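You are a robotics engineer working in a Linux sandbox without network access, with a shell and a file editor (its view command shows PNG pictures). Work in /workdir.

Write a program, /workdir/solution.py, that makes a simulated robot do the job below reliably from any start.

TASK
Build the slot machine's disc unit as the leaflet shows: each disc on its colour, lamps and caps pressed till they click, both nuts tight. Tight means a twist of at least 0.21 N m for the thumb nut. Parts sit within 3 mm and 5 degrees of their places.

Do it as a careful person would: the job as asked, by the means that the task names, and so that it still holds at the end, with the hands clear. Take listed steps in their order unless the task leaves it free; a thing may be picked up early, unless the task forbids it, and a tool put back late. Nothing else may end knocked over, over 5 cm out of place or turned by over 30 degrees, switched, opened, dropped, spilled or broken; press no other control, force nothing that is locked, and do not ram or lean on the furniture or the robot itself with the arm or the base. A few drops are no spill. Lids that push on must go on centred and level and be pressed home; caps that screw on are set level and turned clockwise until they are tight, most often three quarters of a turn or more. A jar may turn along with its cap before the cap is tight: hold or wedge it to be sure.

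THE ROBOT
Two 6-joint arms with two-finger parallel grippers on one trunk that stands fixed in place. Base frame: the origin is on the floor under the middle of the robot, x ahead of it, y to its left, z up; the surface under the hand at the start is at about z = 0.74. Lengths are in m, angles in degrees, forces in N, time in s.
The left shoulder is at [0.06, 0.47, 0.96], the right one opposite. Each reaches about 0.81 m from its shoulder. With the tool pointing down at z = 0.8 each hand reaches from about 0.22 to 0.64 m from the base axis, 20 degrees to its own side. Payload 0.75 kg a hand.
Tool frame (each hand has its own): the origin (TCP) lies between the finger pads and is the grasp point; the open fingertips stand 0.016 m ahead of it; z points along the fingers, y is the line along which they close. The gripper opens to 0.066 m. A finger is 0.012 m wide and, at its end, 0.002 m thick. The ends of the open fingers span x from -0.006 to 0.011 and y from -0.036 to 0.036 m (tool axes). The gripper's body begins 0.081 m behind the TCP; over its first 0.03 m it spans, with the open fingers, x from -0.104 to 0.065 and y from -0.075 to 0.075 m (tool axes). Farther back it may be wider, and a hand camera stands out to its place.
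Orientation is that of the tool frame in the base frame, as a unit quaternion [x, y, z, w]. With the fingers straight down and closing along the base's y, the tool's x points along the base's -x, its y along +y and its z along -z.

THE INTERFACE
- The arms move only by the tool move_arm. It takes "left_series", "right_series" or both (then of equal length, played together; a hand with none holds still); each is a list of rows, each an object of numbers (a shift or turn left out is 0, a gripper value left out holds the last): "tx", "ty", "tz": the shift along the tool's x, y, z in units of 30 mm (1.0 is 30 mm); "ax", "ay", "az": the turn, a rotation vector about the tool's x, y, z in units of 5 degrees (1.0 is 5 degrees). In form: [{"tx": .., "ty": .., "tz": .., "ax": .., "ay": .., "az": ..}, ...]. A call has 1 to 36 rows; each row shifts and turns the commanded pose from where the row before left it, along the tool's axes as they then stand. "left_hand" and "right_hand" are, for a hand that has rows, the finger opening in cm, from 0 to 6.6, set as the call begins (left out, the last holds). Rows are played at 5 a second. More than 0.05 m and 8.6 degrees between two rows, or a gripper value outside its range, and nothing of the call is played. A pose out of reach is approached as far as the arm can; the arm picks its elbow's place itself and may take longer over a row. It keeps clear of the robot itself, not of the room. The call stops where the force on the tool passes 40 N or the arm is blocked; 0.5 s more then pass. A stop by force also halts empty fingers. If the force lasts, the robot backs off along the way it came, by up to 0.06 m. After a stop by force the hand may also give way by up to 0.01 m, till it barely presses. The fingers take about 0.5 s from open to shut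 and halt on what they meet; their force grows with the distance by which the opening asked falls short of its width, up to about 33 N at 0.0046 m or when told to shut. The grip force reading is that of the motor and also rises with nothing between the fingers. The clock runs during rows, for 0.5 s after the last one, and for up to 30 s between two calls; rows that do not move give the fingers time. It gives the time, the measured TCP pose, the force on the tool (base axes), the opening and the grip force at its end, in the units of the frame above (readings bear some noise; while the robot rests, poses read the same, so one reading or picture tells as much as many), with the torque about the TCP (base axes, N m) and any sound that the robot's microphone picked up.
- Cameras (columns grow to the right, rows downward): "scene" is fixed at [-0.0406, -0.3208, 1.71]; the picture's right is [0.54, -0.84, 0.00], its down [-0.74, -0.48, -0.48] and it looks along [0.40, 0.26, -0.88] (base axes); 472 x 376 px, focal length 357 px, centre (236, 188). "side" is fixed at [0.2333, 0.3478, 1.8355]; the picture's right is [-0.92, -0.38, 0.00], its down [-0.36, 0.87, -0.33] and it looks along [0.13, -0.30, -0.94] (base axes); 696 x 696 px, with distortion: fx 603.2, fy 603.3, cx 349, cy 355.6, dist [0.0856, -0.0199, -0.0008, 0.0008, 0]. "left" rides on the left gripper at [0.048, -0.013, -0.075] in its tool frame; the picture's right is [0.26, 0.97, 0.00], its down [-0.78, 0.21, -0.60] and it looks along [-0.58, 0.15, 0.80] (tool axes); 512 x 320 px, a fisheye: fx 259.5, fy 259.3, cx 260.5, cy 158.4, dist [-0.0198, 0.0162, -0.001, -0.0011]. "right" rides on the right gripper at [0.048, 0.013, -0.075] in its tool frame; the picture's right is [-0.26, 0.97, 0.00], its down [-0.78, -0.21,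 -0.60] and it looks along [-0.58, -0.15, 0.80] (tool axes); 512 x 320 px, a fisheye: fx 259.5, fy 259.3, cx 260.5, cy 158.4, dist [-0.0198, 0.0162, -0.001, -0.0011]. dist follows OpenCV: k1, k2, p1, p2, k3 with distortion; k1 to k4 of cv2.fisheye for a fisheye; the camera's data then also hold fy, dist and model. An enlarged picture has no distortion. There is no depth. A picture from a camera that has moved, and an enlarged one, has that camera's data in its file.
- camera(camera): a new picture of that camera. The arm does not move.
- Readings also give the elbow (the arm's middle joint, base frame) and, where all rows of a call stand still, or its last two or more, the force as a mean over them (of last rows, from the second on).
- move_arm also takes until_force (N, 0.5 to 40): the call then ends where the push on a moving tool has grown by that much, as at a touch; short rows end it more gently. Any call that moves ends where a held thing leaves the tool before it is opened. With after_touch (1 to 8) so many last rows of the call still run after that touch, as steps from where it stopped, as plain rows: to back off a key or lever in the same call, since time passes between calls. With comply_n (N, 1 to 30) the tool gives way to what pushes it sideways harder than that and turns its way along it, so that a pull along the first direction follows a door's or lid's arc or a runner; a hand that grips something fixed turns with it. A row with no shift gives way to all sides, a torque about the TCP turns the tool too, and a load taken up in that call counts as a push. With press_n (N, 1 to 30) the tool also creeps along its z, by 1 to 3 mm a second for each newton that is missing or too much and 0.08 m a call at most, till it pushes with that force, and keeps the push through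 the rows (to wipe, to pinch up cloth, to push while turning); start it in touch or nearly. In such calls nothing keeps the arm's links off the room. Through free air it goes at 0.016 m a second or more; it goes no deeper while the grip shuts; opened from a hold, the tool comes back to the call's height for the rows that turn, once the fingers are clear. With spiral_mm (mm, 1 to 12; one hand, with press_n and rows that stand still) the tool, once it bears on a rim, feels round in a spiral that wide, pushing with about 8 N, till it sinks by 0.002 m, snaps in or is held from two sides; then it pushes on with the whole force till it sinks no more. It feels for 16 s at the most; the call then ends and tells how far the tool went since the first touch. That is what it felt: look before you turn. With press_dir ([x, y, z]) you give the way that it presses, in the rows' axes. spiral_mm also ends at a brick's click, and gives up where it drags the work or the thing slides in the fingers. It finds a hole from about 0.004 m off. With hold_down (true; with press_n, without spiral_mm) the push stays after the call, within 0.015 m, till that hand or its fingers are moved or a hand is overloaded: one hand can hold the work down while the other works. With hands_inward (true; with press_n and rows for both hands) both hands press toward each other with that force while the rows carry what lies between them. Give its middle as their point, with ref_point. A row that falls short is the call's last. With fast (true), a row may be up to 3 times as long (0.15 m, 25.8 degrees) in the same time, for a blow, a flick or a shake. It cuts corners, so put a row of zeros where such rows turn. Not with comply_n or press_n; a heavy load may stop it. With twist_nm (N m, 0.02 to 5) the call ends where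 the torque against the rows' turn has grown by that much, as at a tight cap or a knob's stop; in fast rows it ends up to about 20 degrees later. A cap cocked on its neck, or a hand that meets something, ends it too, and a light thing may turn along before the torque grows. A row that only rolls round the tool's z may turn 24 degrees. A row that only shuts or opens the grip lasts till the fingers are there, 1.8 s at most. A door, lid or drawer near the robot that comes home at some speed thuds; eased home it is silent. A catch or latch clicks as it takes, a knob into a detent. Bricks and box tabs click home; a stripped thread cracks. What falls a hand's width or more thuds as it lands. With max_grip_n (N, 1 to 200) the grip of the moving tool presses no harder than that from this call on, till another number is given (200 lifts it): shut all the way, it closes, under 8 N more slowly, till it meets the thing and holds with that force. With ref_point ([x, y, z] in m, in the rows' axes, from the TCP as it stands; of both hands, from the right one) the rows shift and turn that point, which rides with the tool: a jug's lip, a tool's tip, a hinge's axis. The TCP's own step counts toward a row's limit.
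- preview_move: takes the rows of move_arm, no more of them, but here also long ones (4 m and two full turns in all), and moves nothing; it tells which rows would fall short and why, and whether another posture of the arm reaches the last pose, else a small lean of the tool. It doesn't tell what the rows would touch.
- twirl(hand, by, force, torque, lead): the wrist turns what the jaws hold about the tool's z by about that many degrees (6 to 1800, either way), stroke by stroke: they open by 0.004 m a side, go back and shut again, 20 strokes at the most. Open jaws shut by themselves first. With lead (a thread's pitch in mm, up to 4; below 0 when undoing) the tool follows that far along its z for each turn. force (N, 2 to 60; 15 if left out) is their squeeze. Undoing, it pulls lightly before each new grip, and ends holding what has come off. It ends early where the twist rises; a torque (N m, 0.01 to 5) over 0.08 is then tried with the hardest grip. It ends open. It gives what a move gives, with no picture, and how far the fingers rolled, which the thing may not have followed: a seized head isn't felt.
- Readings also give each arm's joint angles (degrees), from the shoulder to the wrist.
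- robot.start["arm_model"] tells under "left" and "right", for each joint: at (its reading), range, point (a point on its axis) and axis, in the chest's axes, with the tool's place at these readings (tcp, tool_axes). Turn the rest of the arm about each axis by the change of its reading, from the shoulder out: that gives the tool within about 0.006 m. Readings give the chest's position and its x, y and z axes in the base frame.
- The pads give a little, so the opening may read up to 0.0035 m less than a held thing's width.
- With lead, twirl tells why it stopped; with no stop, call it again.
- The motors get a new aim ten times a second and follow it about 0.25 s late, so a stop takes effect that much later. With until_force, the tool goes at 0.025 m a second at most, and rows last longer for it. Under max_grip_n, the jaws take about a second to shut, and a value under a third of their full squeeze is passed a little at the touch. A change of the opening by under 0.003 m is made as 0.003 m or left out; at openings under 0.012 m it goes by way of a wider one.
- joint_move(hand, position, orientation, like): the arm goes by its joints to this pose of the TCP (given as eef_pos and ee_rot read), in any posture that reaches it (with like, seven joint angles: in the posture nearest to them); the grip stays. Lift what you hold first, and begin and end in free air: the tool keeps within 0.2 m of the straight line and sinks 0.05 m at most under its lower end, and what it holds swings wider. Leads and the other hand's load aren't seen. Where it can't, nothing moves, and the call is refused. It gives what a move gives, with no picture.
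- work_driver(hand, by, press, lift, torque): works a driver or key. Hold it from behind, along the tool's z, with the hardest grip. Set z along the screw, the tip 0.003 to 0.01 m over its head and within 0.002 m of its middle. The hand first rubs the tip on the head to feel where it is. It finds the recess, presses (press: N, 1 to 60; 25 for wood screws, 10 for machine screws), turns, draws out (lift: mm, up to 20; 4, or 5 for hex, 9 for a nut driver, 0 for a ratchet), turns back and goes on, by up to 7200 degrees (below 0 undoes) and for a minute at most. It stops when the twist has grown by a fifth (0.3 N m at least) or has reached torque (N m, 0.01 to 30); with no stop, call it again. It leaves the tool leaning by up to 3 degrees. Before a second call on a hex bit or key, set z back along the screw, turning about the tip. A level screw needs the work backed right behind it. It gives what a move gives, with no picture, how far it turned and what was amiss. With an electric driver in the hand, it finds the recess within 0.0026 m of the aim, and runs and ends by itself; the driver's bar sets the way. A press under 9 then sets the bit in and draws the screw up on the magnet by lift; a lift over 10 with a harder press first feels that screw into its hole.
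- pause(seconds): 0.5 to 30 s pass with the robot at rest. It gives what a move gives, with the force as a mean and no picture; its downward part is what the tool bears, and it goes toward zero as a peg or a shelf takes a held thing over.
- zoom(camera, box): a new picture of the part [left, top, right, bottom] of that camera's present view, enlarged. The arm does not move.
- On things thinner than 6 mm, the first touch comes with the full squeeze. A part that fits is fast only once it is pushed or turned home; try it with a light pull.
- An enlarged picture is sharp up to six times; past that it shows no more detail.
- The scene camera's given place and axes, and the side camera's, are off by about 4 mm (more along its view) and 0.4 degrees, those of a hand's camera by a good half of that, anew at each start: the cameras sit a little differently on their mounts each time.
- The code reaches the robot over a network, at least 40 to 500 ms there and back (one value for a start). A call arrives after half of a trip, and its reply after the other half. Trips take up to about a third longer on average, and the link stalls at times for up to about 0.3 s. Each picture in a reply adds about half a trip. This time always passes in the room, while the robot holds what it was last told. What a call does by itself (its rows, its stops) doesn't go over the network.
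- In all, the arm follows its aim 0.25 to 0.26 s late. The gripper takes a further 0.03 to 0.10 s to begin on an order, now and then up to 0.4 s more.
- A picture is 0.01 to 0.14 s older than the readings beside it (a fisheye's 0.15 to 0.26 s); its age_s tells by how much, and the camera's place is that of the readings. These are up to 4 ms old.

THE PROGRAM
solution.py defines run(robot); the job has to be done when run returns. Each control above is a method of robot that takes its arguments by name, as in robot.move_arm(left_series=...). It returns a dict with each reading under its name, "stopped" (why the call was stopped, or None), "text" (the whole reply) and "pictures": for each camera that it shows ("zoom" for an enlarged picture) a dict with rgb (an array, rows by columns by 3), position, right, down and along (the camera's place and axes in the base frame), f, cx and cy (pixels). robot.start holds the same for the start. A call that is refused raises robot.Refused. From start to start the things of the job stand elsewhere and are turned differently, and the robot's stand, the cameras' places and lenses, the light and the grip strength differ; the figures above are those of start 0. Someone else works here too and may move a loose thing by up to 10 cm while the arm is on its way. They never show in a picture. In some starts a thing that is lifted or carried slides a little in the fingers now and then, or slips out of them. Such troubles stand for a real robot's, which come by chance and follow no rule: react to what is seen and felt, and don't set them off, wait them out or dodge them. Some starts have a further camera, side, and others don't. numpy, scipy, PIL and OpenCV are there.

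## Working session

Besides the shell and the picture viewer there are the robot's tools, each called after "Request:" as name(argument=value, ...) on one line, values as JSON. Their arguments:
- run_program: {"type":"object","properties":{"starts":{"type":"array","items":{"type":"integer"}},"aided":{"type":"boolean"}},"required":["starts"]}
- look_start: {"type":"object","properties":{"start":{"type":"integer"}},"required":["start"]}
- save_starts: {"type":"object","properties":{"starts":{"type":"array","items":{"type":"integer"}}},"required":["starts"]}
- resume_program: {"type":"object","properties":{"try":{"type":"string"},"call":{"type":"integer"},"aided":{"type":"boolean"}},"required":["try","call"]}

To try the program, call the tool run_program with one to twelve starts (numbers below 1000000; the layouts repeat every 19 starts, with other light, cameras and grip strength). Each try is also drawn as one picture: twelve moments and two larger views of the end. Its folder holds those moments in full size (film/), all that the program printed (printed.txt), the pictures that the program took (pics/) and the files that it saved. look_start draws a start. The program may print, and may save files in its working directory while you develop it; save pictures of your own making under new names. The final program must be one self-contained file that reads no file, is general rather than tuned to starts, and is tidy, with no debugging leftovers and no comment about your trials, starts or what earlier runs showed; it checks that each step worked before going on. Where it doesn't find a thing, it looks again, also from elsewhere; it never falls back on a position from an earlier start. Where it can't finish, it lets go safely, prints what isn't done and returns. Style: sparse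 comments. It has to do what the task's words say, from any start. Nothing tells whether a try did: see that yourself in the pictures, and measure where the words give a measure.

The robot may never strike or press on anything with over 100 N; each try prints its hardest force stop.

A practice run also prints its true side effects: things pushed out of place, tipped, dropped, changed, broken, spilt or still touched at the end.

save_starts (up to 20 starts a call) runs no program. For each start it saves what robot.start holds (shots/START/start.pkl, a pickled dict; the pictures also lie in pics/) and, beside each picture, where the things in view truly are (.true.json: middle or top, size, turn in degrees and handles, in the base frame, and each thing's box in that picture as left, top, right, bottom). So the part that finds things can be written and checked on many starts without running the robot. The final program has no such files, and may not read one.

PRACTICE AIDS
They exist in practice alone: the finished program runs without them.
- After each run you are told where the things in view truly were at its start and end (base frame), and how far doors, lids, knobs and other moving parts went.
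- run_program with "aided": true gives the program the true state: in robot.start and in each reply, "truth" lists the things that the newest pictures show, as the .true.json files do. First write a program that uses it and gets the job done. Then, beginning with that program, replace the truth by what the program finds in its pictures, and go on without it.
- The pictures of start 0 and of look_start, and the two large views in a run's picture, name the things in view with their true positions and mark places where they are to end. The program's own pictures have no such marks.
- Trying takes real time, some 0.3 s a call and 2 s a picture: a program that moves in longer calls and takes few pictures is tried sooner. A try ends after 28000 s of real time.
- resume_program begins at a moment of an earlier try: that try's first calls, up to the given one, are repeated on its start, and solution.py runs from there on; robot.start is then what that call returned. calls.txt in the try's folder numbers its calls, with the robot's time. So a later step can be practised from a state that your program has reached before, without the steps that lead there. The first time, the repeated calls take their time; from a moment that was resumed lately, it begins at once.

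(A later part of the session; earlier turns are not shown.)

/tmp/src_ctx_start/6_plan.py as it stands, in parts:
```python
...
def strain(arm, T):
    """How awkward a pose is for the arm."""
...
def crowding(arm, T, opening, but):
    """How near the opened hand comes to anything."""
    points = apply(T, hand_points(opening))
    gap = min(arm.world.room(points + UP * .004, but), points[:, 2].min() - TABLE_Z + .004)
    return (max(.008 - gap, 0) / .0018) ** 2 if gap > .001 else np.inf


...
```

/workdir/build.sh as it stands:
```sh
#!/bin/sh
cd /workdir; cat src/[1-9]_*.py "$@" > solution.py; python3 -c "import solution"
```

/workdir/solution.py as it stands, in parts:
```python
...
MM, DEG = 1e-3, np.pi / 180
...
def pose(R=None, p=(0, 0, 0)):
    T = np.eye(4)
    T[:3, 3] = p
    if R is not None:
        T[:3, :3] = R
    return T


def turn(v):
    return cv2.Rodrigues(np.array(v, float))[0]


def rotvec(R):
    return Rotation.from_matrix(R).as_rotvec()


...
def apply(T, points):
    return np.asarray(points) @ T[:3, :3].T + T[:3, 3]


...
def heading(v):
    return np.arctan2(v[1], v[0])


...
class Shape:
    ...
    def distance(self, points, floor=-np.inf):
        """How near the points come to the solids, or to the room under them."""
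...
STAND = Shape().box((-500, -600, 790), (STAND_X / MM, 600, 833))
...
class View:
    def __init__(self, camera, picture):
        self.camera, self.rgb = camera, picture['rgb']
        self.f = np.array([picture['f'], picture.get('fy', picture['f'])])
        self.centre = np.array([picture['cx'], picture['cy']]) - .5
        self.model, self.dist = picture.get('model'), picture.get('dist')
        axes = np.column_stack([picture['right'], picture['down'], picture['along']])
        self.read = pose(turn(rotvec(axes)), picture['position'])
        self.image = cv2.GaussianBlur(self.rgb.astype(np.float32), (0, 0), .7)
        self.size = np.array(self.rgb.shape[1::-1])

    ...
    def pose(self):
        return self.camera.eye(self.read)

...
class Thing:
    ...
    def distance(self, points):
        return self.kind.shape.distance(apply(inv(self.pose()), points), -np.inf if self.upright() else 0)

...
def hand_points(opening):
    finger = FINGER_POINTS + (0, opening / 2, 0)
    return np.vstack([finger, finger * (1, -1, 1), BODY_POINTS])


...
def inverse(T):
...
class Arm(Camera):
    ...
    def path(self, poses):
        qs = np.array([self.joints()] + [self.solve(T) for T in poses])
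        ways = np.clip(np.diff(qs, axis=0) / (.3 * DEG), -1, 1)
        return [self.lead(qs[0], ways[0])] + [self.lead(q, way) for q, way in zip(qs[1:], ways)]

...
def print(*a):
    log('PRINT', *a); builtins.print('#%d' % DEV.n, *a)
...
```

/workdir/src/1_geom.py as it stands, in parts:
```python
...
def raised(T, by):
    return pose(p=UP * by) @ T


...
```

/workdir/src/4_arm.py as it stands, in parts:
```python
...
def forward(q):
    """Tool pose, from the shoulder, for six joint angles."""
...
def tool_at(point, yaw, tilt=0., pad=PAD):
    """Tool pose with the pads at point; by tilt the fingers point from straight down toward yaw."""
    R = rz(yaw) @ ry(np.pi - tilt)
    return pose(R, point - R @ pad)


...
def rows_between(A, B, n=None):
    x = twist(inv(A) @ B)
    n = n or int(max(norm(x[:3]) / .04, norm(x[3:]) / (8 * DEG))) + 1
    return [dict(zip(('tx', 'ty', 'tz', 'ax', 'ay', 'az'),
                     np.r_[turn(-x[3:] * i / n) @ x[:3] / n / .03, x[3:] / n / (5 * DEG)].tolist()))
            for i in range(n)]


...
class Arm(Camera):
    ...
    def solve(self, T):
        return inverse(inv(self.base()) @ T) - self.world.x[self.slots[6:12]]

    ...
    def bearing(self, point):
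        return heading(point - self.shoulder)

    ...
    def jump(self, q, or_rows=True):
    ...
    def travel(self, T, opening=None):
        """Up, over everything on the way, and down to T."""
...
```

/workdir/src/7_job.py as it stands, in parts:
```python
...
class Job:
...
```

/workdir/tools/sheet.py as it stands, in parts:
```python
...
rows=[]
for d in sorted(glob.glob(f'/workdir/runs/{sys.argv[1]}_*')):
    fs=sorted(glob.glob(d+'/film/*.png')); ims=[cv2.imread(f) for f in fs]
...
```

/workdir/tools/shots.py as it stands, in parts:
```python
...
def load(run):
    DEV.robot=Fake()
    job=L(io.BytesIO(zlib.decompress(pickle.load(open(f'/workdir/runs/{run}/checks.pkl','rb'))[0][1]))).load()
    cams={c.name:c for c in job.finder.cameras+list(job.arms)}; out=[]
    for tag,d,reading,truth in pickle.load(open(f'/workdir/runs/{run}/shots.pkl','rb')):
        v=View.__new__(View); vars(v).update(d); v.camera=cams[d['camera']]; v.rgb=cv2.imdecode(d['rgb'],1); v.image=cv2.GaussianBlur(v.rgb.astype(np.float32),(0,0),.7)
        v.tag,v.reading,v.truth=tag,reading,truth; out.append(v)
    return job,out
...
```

```bash
cd /workdir && grep -h "GRIP\|>pick\|TEXT\|REFUSED" runs/037_start1022/log.txt | cut -c1-220; sed -n 538,584p runs/036_start1022/calls.txt | awk '{printf "%s %s %s; ",$1,$2,substr($4,1,1)}'; echo; sed -n 611,650p runs/036_start1022/calls.txt | wc -l; cat > /tmp/t6.py <<'EOF'
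import sys,json,os; sys.path.insert(0,'/workdir'); os.chdir('/tmp')
from solution import *
from builtins import print
side=-1
seat=pose(turn(rotvec([[.256*side,-.7756,-.577],[.9667,.2054*side,.1527*side],[0,-.5968,.8023]])),(.0473,-.0126*side,-.0752))
sh=np.array([.06,-.47,.96])
import glob,re
for f in sys.argv[1:]:
    p=json.load(open('/workdir/runs/'+f.replace(':','/pics/')+'_zoom.json'))
    T=pose(turn(rotvec(np.column_stack([p['right'],p['down'],p['along']]))),p['position'])@inv(seat)
    q=inverse(pose(p=-sh)@T); P=apply(T,hand_points(.046)); d=[STAND.distance(x[None]) for x in P]; i=np.argmin(d)
    print(f,'tcp',T[:3,3]*1e3,'yaw %.0f tilt %.0f'%(heading(-T[:3,0])/DEG,-np.arcsin(T[2,0])/DEG),'q',q/DEG,'stand %.1f'%(d[i]*1e3),hand_points(.046)[i]*1e3,P[i]*1e3)
EOF
python3 /tmp/t6.py 036_start1022:{625,648,672,695} $(ls runs/033_start1003/pics | grep -E "^(51[0-9]|65[89]|66[0-6])_zoom.json" | cut -c1-3 | sed 's/^/033_start1003:/')
```

```text
#76 t129   >pick right nut -0.262
#76 t129    GRIP [ 207.6 -322.4  745. ] yaw -0 q [ 36.   15.2 142.6  13.8  35.6  22.5] off [-0.2 -0.3  0.4  0.9 -0.3  0.4] stand true 8.2 read 6.3
#96 t168   >pick left nut 0
#96 t168    GRIP [261.6  -0.4 760. ] yaw -67 q [-67.6  45.8  72.7   0.1  60.7   1.8] off [ 1.4  0.3  0.6 -0.7  0.1 -0.9] stand true 25.7 read 23.2
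#117 t204   >pick right nut -0.349
#117 t204    GRIP [ 207.1 -421.7  744.6] yaw 3 q [ 12.7  13.5 149.3   4.6  37.5   4.6] off [ 0.7  0.3 -0.6  0.8 -0.3  0.8] stand true 11.1 read 5.2
538 818.7 z; 539 819.4 z; 540 820.8 j; 541 821.9 j; 542 823.1 j; 543 824.2 j; 544 825.3 j; 545 826.4 j; 546 828.1 m; 547 829.2 j; 548 830.3 j; 549 832.3 m; 550 834.0 m; 551 835.7 m; 552 836.1 z; 553 836.9 z; 554 845.0 m; 555 849.9 m; 556 851.0 j; 557 857.1 m; 558 867.1 m; 559 868.2 j; 560 874.4 m; 561 884.3 m; 562 885.4 j; 563 891.5 m; 564 901.5 m; 565 902.6 j; 566 908.9 m; 567 918.7 m; 568 919.8 j; 569 925.9 m; 570 936.0 m; 571 936.4 z; 572 937.9 j; 573 939.5 m; 574 940.6 j; 575 942.1 m; 576 943.1 j; 577 944.3 j; 578 945.8 m; 579 946.9 j; 580 948.4 m; 581 949.5 j; 582 950.7 j; 583 952.2 m; 584 953.4 j; 
4
036_start1022:625 tcp [ 203.3 -324.5  806. ] yaw 152 tilt 25 q [  26.1    7.1  143.9   27.3   47.5 -147.4] stand 3.5 [-6.  34.6 -4. ] [ 183.5 -353.1  812.3]
036_start1022:648 tcp [ 208.2 -320.   772. ] yaw 152 tilt 23 q [  26.6   14.5  144.5   32.9   38.5 -154.2] stand 6.9 [-20.  52. -59.] [ 186.9 -369.4  832.7]
036_start1022:672 tcp [ 206.2 -322.2  777.9] yaw 153 tilt 24 q [  26.1   13.3  144.4   31.6   40.6 -153.9] stand 6.6 [-6.  34.6 -4. ] [ 186.6 -351.2  783.3]
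036_start1022:695 tcp [ 205.7 -321.3  775.1] yaw 153 tilt 24 q [  26.4   13.8  144.7   32.6   39.5 -155.1] stand 6.1 [-6.  34.6 -4. ] [ 186.1 -350.4  780.1]
033_start1003:510 tcp [ 243.4 -218.2  808.6] yaw 80 tilt -1 q [ 52.9  12.9 127.3   2.4  41.6 -29.4] stand 26.5 [ 18.4  35.3 -22. ] [ 206.5 -230.3  832.2]
033_start1003:517 tcp [307.7 118.2 779.4] yaw -73 tilt 1 q [ 67.4  75.7  13.9  -0.6  90.7 140.8] stand 56.2 [ 20. -75. -81.] [229.4 116.6 859.7]
```

```bash
cd /workdir; cat > /tmp/o.py <<'EOF'
def _run(robot):
    job = Job(robot); rng = np.random.default_rng(1); out = []
    for arm in job.arms: arm.jump(arm.solve(arm.home))
    for arm in job.arms[::-1]:
        qs = [np.array([26.1, 7.1, 143.9, 27.3, 47.5, -147.4]) * DEG, arm.solve(tool_at(np.array([.199, -.321, .753]), 152 * DEG, 25 * DEG))] if arm.sign < 0 else []
        while len(qs) < (900 if arm.sign < 0 else 300):
            p = np.array([.185 + rng.exponential(.05), arm.sign * rng.uniform(0.05, .55), rng.choice([.755, .755, .8, .88])])
            T = tool_at(p, arm.bearing(p) + rng.uniform(-150, 150) * DEG, rng.uniform(-35, 45) * DEG)
            if strain(arm, T) + crowding(arm, T, .04, None) < 40: qs.append(arm.solve(T))
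        for q in qs:
            way = np.linspace(arm.aim, q, 13)
            rows = [r for a, b in zip(way, way[1:]) for r in rows_between(forward(a), forward(b), 1)]
            try: text = robot.r.preview_move(**{arm.name + '_series': rows})['text']
            except robot.Refused as e: text = 'REF ' + str(e)
            out.append((arm.sign, q, text))
    pickle.dump(out, open('previews.pkl', 'wb'))
    for o in out[:2]: print(o[2][:400])
    arm = job.arms[1]
    with suppress(Failed): arm.travel(raised(arm.pose(out[1][1]), .04))
    arm.jump(out[0][1], False)
EOF
./build.sh src/dev.py /tmp/o.py
```

```text
(no output)
```

Request:
run_program(starts=[1022], aided=true)

```text
start 1022: the program ran to its end; ended at 503 s after 1205 calls; force stops 0; side effects: none; picture: runs/038_start1022/film.png
truly, at the start (base frame, m): disc chassis middle [0.402, -0.066, 0.781], turned -98.0 degrees; fruit disc middle [0.587, 0.323, 0.755], turned 78.0 degrees; fruit disc middle [0.401, 0.237, 0.755], turned -71.0 degrees; fruit disc middle [0.612, 0.183, 0.755], turned 88.0 degrees; window bar middle [0.251, -0.039, 0.757], turned -102.0 degrees; spacer middle [0.249, -0.323, 0.758], turned -92.0 degrees; spacer middle [0.246, -0.427, 0.758], turned -92.0 degrees; lamp middle [0.349, -0.326, 0.753], turned -92.0 degrees; hub cap middle [0.299, -0.324, 0.752], turned -92.0 degrees; lamp middle [0.347, -0.378, 0.753], turned -92.0 degrees; hub cap middle [0.297, -0.376, 0.752], turned -92.0 degrees; lamp middle [0.346, -0.429, 0.753], turned -92.0 degrees; hub cap middle [0.296, -0.428, 0.752], turned -92.0 degrees; thumb nut middle [0.199, -0.321, 0.751], turned -92.0 degrees; thumb nut middle [0.196, -0.425, 0.751], turned -92.0 degrees; wooden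 rest middle [0.251, -0.039, 0.747], turned -102.0 degrees
truly, at the end (base frame, m): disc chassis middle [0.402, -0.066, 0.781], turned -98.0 degrees; fruit disc middle [0.587, 0.323, 0.755], turned 78.0 degrees; fruit disc middle [0.401, 0.237, 0.755], turned -71.0 degrees; fruit disc middle [0.612, 0.183, 0.755], turned 88.0 degrees; window bar middle [0.251, -0.039, 0.757], turned -102.0 degrees; spacer middle [0.249, -0.323, 0.758], turned -92.0 degrees; spacer middle [0.246, -0.427, 0.758], turned -92.0 degrees; lamp middle [0.349, -0.326, 0.753], turned -92.0 degrees; hub cap middle [0.299, -0.324, 0.752], turned -92.0 degrees; lamp middle [0.347, -0.378, 0.753], turned -92.0 degrees; hub cap middle [0.297, -0.376, 0.752], turned -92.0 degrees; lamp middle [0.346, -0.429, 0.753], turned -92.0 degrees; hub cap middle [0.296, -0.428, 0.752], turned -92.0 degrees; thumb nut middle [0.199, -0.321, 0.751], turned -92.0 degrees; thumb nut middle [0.196, -0.425, 0.751], turned -92.0 degrees; parts tray middle [0.272, -0.375, 0.746], turned -92.0 degrees
#2 right hand would fall short: row 12 (row 12: the arm would meet the robot's body; short by 0.005 m and 3.0 degrees; no clear posture reaches the last pose from here; it does with the tool turned by [-12.0, 6.0, 6.0] degrees about the base axes)
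#2 right hand would fall short: row 12 (row 12: the arm would meet the robot's body; short by 0.017 m and 8.0 degrees; no clear posture reaches the last pose from here; it does with the tool turned by [-12.0, 6.0, 6.0] degrees about the base axes)
```

```bash
cd /workdir && wc -l src/*.py
```

```text
   109 src/1_geom.py
   325 src/2_vision.py
   211 src/3_world.py
   267 src/4_arm.py
   199 src/5_find.py
   122 src/6_plan.py
   640 src/7_job.py
   116 src/dev.py
    93 src/fit0.py
    37 src/kin0.py
    32 src/vis0.py
  2151 total
```

```bash
cd /workdir && cat src/4_arm.py src/6_plan.py
```

```text
# ---------------------------------------------------------------- arms

UPPER, CROOK, FORE, HAND = np.hypot(.3, .06), np.arctan2(.06, .3), .3, .2
PAD, AXIS_PAD, TIP_PAD = np.array([[3.5, 0, 11.5], [.5, 0, 11.5], [3.5, 0, 13.5]]) * MM
CLEAR_Z, WIDE = .89, .066
LOWEST, HIGHEST = np.array([[-170, -100, 8, -150, 12, -166], [170, 68, 172, 150, 120, 166]]) * DEG
MIRROR = np.array([-1, 1, 1, -1, 1, -1])
WAY = np.array([1, 1, 1, 1, -1, 1])
RUN_UP = np.array([1.1, 2.2, 1.8, .8, .3, 1]) * DEG * WAY
GIVE_PER_NM = np.array([.55, .235, .225, .6, .42, 0]) * DEG
FINGER_POINTS = np.vstack([np.linspace(a, b, 5) for line in (
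    [(8.3, 2.8, 16), (12.3, 11.6, -4), (24.4, 13, -40), (32, 23, -47), (26, 29, -59), (25, 35, -75)],
    [(3.5, 2.8, 16), (3.5, 11.6, -4), (3.5, 13, -40), (3, 29, -59)],
    [(-1.4, 2.8, 16), (-6, 11.6, -4), (-17, 13, -40), (-20, 29, -59), (-20, 35, -75)],
    [(8.3, 0, 16), (18, 2.5, -12), (32, 4.5, -49)],
    [(-1.4, 0, 16), (-12, 2.5, -12), (-22, 5.7, -42), (-30, 7, -70)]) for a, b in zip(line, line[1:])]) * MM
BODY_POINTS = np.array([*product((-104, -82, -60, -20, 20), range(-75, 76, 15), [-81]),
                        *product([-104], range(-75, 76, 15), [-100, -120]),
                        *product([66], range(-36, 37, 9), [-62, -80])]) * MM


def hand_points(opening):
    finger = FINGER_POINTS + (0, opening / 2, 0)
    return np.vstack([finger, finger * (1, -1, 1), BODY_POINTS])


def forward(q):
    """Tool pose, from the shoulder, for six joint angles."""
    R = rz(q[0]) @ ry(q[1])
    elbow = R @ (.06, 0, .3)
    R = R @ ry(q[2])
    wrist = elbow + R[:, 2] * FORE
    R = R @ rz(q[3]) @ ry(q[4]) @ rz(q[5])
    return pose(R, wrist + R[:, 2] * HAND)


def inverse(T):
    wrist = T[:3, 3] - T[:3, 2] * HAND
    bend = np.arccos(np.clip((wrist @ wrist - UPPER ** 2 - FORE ** 2) / (2 * UPPER * FORE), -1, .999))
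    q0 = heading(wrist)
    q1 = (np.arctan2(norm(wrist[:2]), wrist[2]) - CROOK
          - np.arctan2(FORE * np.sin(bend), UPPER + FORE * np.cos(bend)))
    M = (rz(q0) @ ry(q1 + bend + CROOK)).T @ T[:3, :3]
    return np.array([q0, q1, bend + CROOK, heading(M[:, 2]), lean(M), np.arctan2(M[2, 1], -M[2, 0])])


def tool_at(point, yaw, tilt=0., pad=PAD):
    """Tool pose with the pads at point; by tilt the fingers point from straight down toward yaw."""
    R = rz(yaw) @ ry(np.pi - tilt)
    return pose(R, point - R @ pad)


def about(point, R):
    return pose(R, point - R @ point)


def rows_between(A, B, n=None):
    x = twist(inv(A) @ B)
    n = n or int(max(norm(x[:3]) / .04, norm(x[3:]) / (8 * DEG))) + 1
    return [dict(zip(('tx', 'ty', 'tz', 'ax', 'ay', 'az'),
                     np.r_[turn(-x[3:] * i / n) @ x[:3] / n / .03, x[3:] / n / (5 * DEG)].tolist()))
            for i in range(n)]


def play(aims, rest=1, **options):
    """Sends each arm through its list of joint commands, all arms in step."""
    world = next(iter(aims)).world
    rows = {arm: [] for arm in aims}
    for step in zip(*aims.values()):
        n = max(len(rows_between(forward(arm.aim), forward(q))) for arm, q in zip(aims, step))
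        for arm, q in zip(aims, step):
            rows[arm] += rows_between(forward(arm.aim), forward(q), n)
            arm.aim = q
    for first in range(0, max(map(len, rows.values())) + rest, 36):
        series = {arm.name + '_series': (rows[arm] + [{}] * rest)[first:first + 36] for arm in aims}
        reply = world.do('move_arm', **series, **options)
        if reply['stopped'] or 'out of reach' in reply['text']:
            for arm in aims:
                arm.aim = arm.joints()
                arm.relax()
            return False
    return True


def glide(aims, n):
    """A short move that ends softly."""
    if len(aims) == 1:
        return all(arm.jump(q) for arm, q in aims.items())
    shares = (1 - np.cos(np.linspace(0, np.pi, n + 1)[1:])) / 2
    return play({arm: [arm.aim + (q - arm.aim) * s for s in shares] for arm, q in aims.items()}, 0)


def approach(goals, rise, tolerance, tries=5):
    """Comes down on goals {arm: (pose, point of the tool)} till each point is near enough.

    The joints stick, and jump when nudged. So each try takes a run-up, always from the same side.
    """
    for i in range(tries):
        over = {arm: arm.lead(arm.solve(raised(T, rise)), WAY) for arm, (T, _) in goals.items()}
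        glide({arm: q - RUN_UP for arm, q in over.items()}, 3)
        glide(over, 4)
        free = {arm: arm['force'] for arm in goals}
        glide({arm: arm.lead(arm.solve(T), WAY) for arm, (T, _) in goals.items()}, 5)
        for arm, (T, _) in goals.items():
            if (arm.pose() - T)[2, 3] > .003 and norm(arm['force'] - free[arm]) > 6:
                raise Failed(f'something is in the way of the {arm.name} hand')
            arm.trail += np.clip(arm.solve(T) - arm.joints(), -.6 * DEG, .6 * DEG) / (1.4 + .6 * i)
        if all(arm.miss(*goal) < tolerance * (1 + .15 * i) for arm, goal in goals.items()):
            return True
    return False


def sink(depths):
    return glide({arm: arm.aim + arm.solve(raised(arm.pose(), -depth)) - arm.joints()
                  for arm, depth in depths.items()}, 4)


class Arm(Camera):
    """An arm with its hand camera. Poses are true ones unless they are called commands."""
    slop = .15, .05

    def __init__(self, world, name):
        super().__init__(world, name, np.r_[sigmas(2.5, .25), np.array([1, .6, .6, 3, 2, 3]) * DEG,
                                            sigmas((2.5, 2.5, 4), .25)])
        self.sign = 1 if name == 'left' else -1
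        self.shoulder = np.array([.06, .47 * self.sign, .96])
        side = self.sign
        self.seat = pose(turn(rotvec([[.256 * side, -.7756, -.577], [.9667, .2054 * side, .1527 * side],
                                      [0, -.5968, .8023]])), (.0473, -.0126 * side, -.0752))
        self.home = tool_at(np.array([.33, .42 * side, 1]), -.2 * side)
        self.other = self.load = self.parsed = None
        self.aim, self.trail, self.tilt = self.joints(), np.zeros(6), 0
        self.fingers = Thing(world, Kind('fingers', None, size=30), self)
        world.arms.append(self)

    def __getitem__(self, key):
        return np.array(self.world.reading[f'{self.name}_{key}'])

    def chain(self):
        return self.slots

    def joints(self):
        if self.parsed is not self.world.reading:
            self.parsed = self.world.reading
            self.q = inverse(pose(Rotation.from_quat(self['ee_rot']).as_matrix(), self['eef_pos'] - self.shoulder))
        return self.q

    def base(self):
        return pose(p=self.shoulder) @ move(self.world.x[self.slots[:6]])

    def pose(self, q=None):
        return self.base() @ forward((self.joints() if q is None else q) + self.world.x[self.slots[6:12]])

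    def solve(self, T):
        return inverse(inv(self.base()) @ T) - self.world.x[self.slots[6:12]]

    def mount(self):
        return self.seat @ move(self.world.x[self.slots[12:]])

    def eye(self, read=None):
        q = None if read is None else inverse(pose(p=-self.shoulder) @ read @ inv(self.seat))
        return self.pose(q) @ self.mount()

    def hides(self, points):
        hidden = np.zeros(len(points), bool)
        for sign, faces in product((1, -1), FINGER_SOLIDS):
            T = pose(np.diag([1, sign, 1]), (0, -self['grip_width'] / 2, 0)) @ self.mount()
            here = apply(T, points) @ faces[:, :3].T + faces[:, 3] - .6 * MM
            there = faces[:, :3] @ T[:3, 3] + faces[:, 3] - .6 * MM
            t = here / (here - there + 1e-15)
            hidden |= np.where(here > there, t, 0).max(1).clip(0) < np.where(here > there, 1, t).min(1).clip(max=1)
        return hidden

    def stretch(self, T):
        return norm(apply(T, (0, 0, -HAND)) - self.base()[:3, 3])

    def bearing(self, point):
        return heading(point - self.shoulder)

    def miss(self, T, point):
        return norm((apply(T, point) - apply(self.pose(), point)) * (1, 1, .4))

    def lead(self, q, way):
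        """The command under which the joints, turning that way, get to q."""
        reach = norm(forward(q)[:2, 3])
        sag = np.array([0, -2.4 * reach, -.45, 0, 0, 0])
        friction = np.array([.27, .3 + .95 * reach, .45, .1, .1, .18])
        return q + (sag + friction * way) * DEG + self.trail

    def jump(self, q, or_rows=True):
        T = forward(q)
        like = np.insert(q * (MIRROR if self.sign > 0 else 1) / DEG, 2, 0)
        try:
            reply = self.world.do('joint_move', hand=self.name, position=(T[:3, 3] + self.shoulder).tolist(),
                                  orientation=Rotation.from_matrix(T[:3, :3]).as_quat().tolist(), like=like.tolist())
        except self.world.robot.Refused:
            return or_rows and play({self: [q]})
        self.aim = self.joints() if reply['stopped'] else q
        return not reply['stopped']

    def relax(self):
        self.jump(self.lead(self.joints(), 0), or_rows=False)

    def pushing(self, force):
        """What a command needs in addition, for the tool to push straight down."""
        q = self.joints()
        lever = np.array([apply(self.pose(q + e * 1e-6) - self.pose(q), PAD)[2] for e in np.eye(6)]) / 1e-6
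        return -GIVE_PER_NM * lever * force

    def bear(self, force):
        return self.jump(self.lead(self.joints(), WAY) + self.pushing(force))

    def path(self, poses):
        qs = np.array([self.joints()] + [self.solve(T) for T in poses])
        ways = np.clip(np.diff(qs, axis=0) / (.3 * DEG), -1, 1)
        return [self.lead(qs[0], ways[0])] + [self.lead(q, way) for q, way in zip(qs[1:], ways)]

    def go(self, *poses, opening=None):
        options = {} if opening is None else {self.name + '_hand': min(opening * 100, 6.6)}
        return play({self: self.path(poses)}, **options)

    def in_reach(self, T, stretch=.59):
        inward = unit((self.shoulder - T[:3, 3]) * (1, 1, 0))
        return pose(p=inward * max(0, self.stretch(T) - stretch)) @ T

    def clear_height(self, T):
        """How high the tool passes over a spot; a load is carried no higher than it need be."""
        if not self.load:
            return CLEAR_Z
        points = apply(T, np.vstack([hand_points(self.load.kind.width),
                                     apply(self.load.local(), ring(self.load.kind.radius, 0))])) - UP * T[2, 3]
        return next((z for z in np.arange(.8, CLEAR_Z, .01) if self.world.room(points + UP * z, self.load) > .018),
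                    CLEAR_Z)

    def lift(self, by):
        return self.go(raised(self.pose(), by / 3), self.in_reach(raised(self.pose(), by), .6))

    def travel(self, T, opening=None):
        """Up, over everything on the way, and down to T."""
        here, way = self.pose(), []
        if norm((here - T)[:2, 3]) > .015 or norm(twist(inv(here) @ T)[3:]) > .2:
            qa, qb = self.solve(here), self.solve(T)
            n = int(max(norm((here - T)[:3, 3]) / .03, np.abs(qa - qb).max() / (7 * DEG))) + 1
            way = [self.pose(q) for q in np.linspace(qa, qb, n + 1)]
            heights = maximum_filter1d([self.clear_height(W) for W in way], 3)
            way = [self.in_reach(raised(W, max(0, z - W[2, 3]))) for W, z in zip(way, heights)]
        if not self.go(*way, T, opening=opening):
            raise Failed(f'the {self.load} has slipped' if self.load and not self.holds()
                         else f'the {self.name} arm was stopped on its way')

    def retire(self):
        if norm((self.pose() - self.home)[:3, 3]) > .1:
            self.travel(self.home)

    def holds(self):
        return abs(self['grip_width'] + .0015 - self.load.across(self.pose())) < .0035

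    def twist(self):
        return self['moment'] @ -self.pose()[:3, 2]

    def grip(self, opening, force=200, rest=4):
        return play({self: []}, rest, max_grip_n=force, **{self.name + '_hand': min(opening * 100, 6.6)})

    def glance(self, side=260):
        return self.zoom((self.lens.centre[0], 0), side)


# ---------------------------------------------------------------- choosing grips

TILTS = np.arange(-35, 46, 5) * DEG
HAND_OVER = 16


def strain(arm, T):
    """How awkward a pose is for the arm."""
    stretch = arm.stretch(T)
    if stretch > .592:
        return np.inf
    q = arm.solve(T)
    if (q < LOWEST).any() or (q > HIGHEST).any():
        return np.inf
    excess = (stretch - .54) / .015, (.25 - stretch) / .02, (35 - q[4] / DEG) / 8, (np.pi - lean(T)) / (20 * DEG)
    return (np.maximum(excess, 0) ** 2).sum()


def crowding(arm, T, opening, but):
    """How near the opened hand comes to anything."""
    points = apply(T, hand_points(opening))
    gap = min(arm.world.room(points + UP * .004, but), points[:, 2].min() - TABLE_Z + .004)
    return (max(.008 - gap, 0) / .0018) ** 2 if gap > .001 else np.inf


def blindness(arm, T, part, foot):
    """How much of the part other things hide from the hand's camera."""
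    eye, rim = apply(T, arm.seat[:3, 3]), foot + ring(part.kind.radius, part.kind.rim, 12)
    return 10 * sum(thing.hides(eye, rim).mean() for thing in arm.world.near(foot, part))


def best_yaw(arm, part, foot, tilt, spare=.018):
    """Cost and yaw of the best grip with that tilt on a part that stands at foot."""
    point, bearing = foot + UP * part.kind.hold, arm.bearing(foot)
    best = np.inf, bearing
    for cost, yaw in sorted((strain(arm, tool_at(point, bearing + a, tilt)) + a * a, bearing + a)
                            for a in np.arange(-105, 106, 15) * DEG):
        if cost < best[0]:
            T = tool_at(point, yaw, tilt)
            cost += crowding(arm, T, part.kind.width + spare, part) + blindness(arm, T, part, foot)
            best = min(best, (cost, yaw))
    return best


def best_span(arm, foot, tilt):
    """Cost and half angle of the best stroke with that tilt on a nut."""
    return min((max(strain(arm, tool_at(foot + UP * NUT.hold, arm.bearing(foot) + a, tilt)) for a in (-span, 0, span))
                + 12 / span + abs(tilt) / DEG / 2, span) for span in np.array([150, 90, 60, 40]) * DEG)


def grip_costs(arms, cost):
    return {(arm, tilt): cost(arm, tilt)[0] for arm, tilt in product(arms, TILTS)}


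def best_grip(take, give):
    grip = min(take, key=lambda key: take[key] + give[key])
    return SimpleNamespace(cost=take[grip] + give[grip], arm=grip[0], tilt=grip[1], shelf=None)


def route(arms, parts, give, shelves=None):
    """The best part to take, and its grip; it goes by way of a shelf where no one grip serves."""
    def costs_at(part, foot):
        return grip_costs(arms, lambda arm, tilt: best_yaw(arm, part, foot, tilt))

    takes = {part: costs_at(part, part.place()) for part in parts}
    plans = [(part, best_grip(take, give)) for part, take in takes.items()]
    if shelves and min(plan.cost for _, plan in plans) > HAND_OVER:
        for shelf in shelves(parts[0].kind):
            there = costs_at(parts[0], shelf)
            for part, take in takes.items():
                plan = best_grip(take, there)
                plan.cost, plan.shelf = plan.cost + HAND_OVER + best_grip(there, give).cost, shelf
                plans.append((part, plan))
    part, plan = min(plans, key=lambda item: item[1].cost)
    if plan.cost == np.inf:
        raise Failed(f'no grip brings the {part} to its place')
    return part, plan


def tip_grips(arm, part, point, yaw):
    """Cost and pose of each way to have the fingertips at point, with the wrist over the near half of the table."""
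    for a, tilt in product(np.arange(0, 360, 30) * DEG, np.arange(-45, 56, 5) * DEG):
        T = tool_at(point, yaw + a, tilt, TIP_PAD)
        cost, body, wrist = strain(arm, T), apply(T, BODY_POINTS), apply(T, [(0, 0, -HAND), (0, 0, -.14)])
        if (cost < np.inf and body[:, 2].min() > TABLE_Z + .018 and STAND.distance(body) > .02
                and STAND.distance(wrist) > .06 and wrist[0, 0] < max(point[0], STAND_X + .3) + .01):
            yield cost + crowding(arm, T, part.across(T) + .011, part), T


def righting(arms, part, shelves, failed):
    """The grip on a fallen part, and the way to set it down, that bring it nearest to upright."""
    kind, axis = part.kind, part.pose()[:3, 2]
    hold = kind.hold if kind is DISC else kind.height / 2
    point, best = apply(part.pose(), UP * hold), SimpleNamespace(cost=np.inf)
    for arm in arms:
        gives = [(*grip, shelf) for shelf in shelves
                 for grip in tip_grips(arm, part, shelf + UP * min(hold, kind.radius), arm.bearing(shelf))]
        if not gives:
            continue
        costs, poses, spots = map(np.array, zip(*gives))
        # A part that is left lying must point to where a steeply leaning hand can come from next.
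        steep = np.abs(np.arcsin(poses[:, 2, 0]) / DEG + 5) > 34
        sides, same = -unit(poses[steep, :2, 2]), (spots[:, None] == spots[steep]).all(2)
        for cost, T in tip_grips(arm, part, point, heading(axis)):
            held = axis @ T[:3, :3]
            if .15 < abs(held[1]) < .98 or kind is DISC and held[2] > -.8:
                continue
            ends = poses[:, :3, :3] @ held
            tipped = np.arccos(np.clip(np.abs(ends[:, 2]) if kind is SPACER else ends[:, 2], -1, 1)) / (90 * DEG)
            quarters = np.rint(tipped)
            onward = np.where(same & (ends[:, :2] @ sides.T > .9), costs[steep], 60).min(1, initial=60)
            cost += blindness(arm, T, part, point - UP * hold) + sum(80 * (T[:3, 1] @ R[:, 1]) ** 2 for R in failed)
            totals = cost + costs + (11 * (tipped - quarters)) ** 4 + (100 + onward) * quarters
            i = totals.argmin()
            if totals[i] < best.cost:
                best = SimpleNamespace(cost=totals[i], arm=arm, hold=hold, take=T[:3, :3], give=poses[i],
                                       shelf=spots[i])
    if best.cost == np.inf:
        raise Failed(f'there is no grip on the fallen {part}')
    return best
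```

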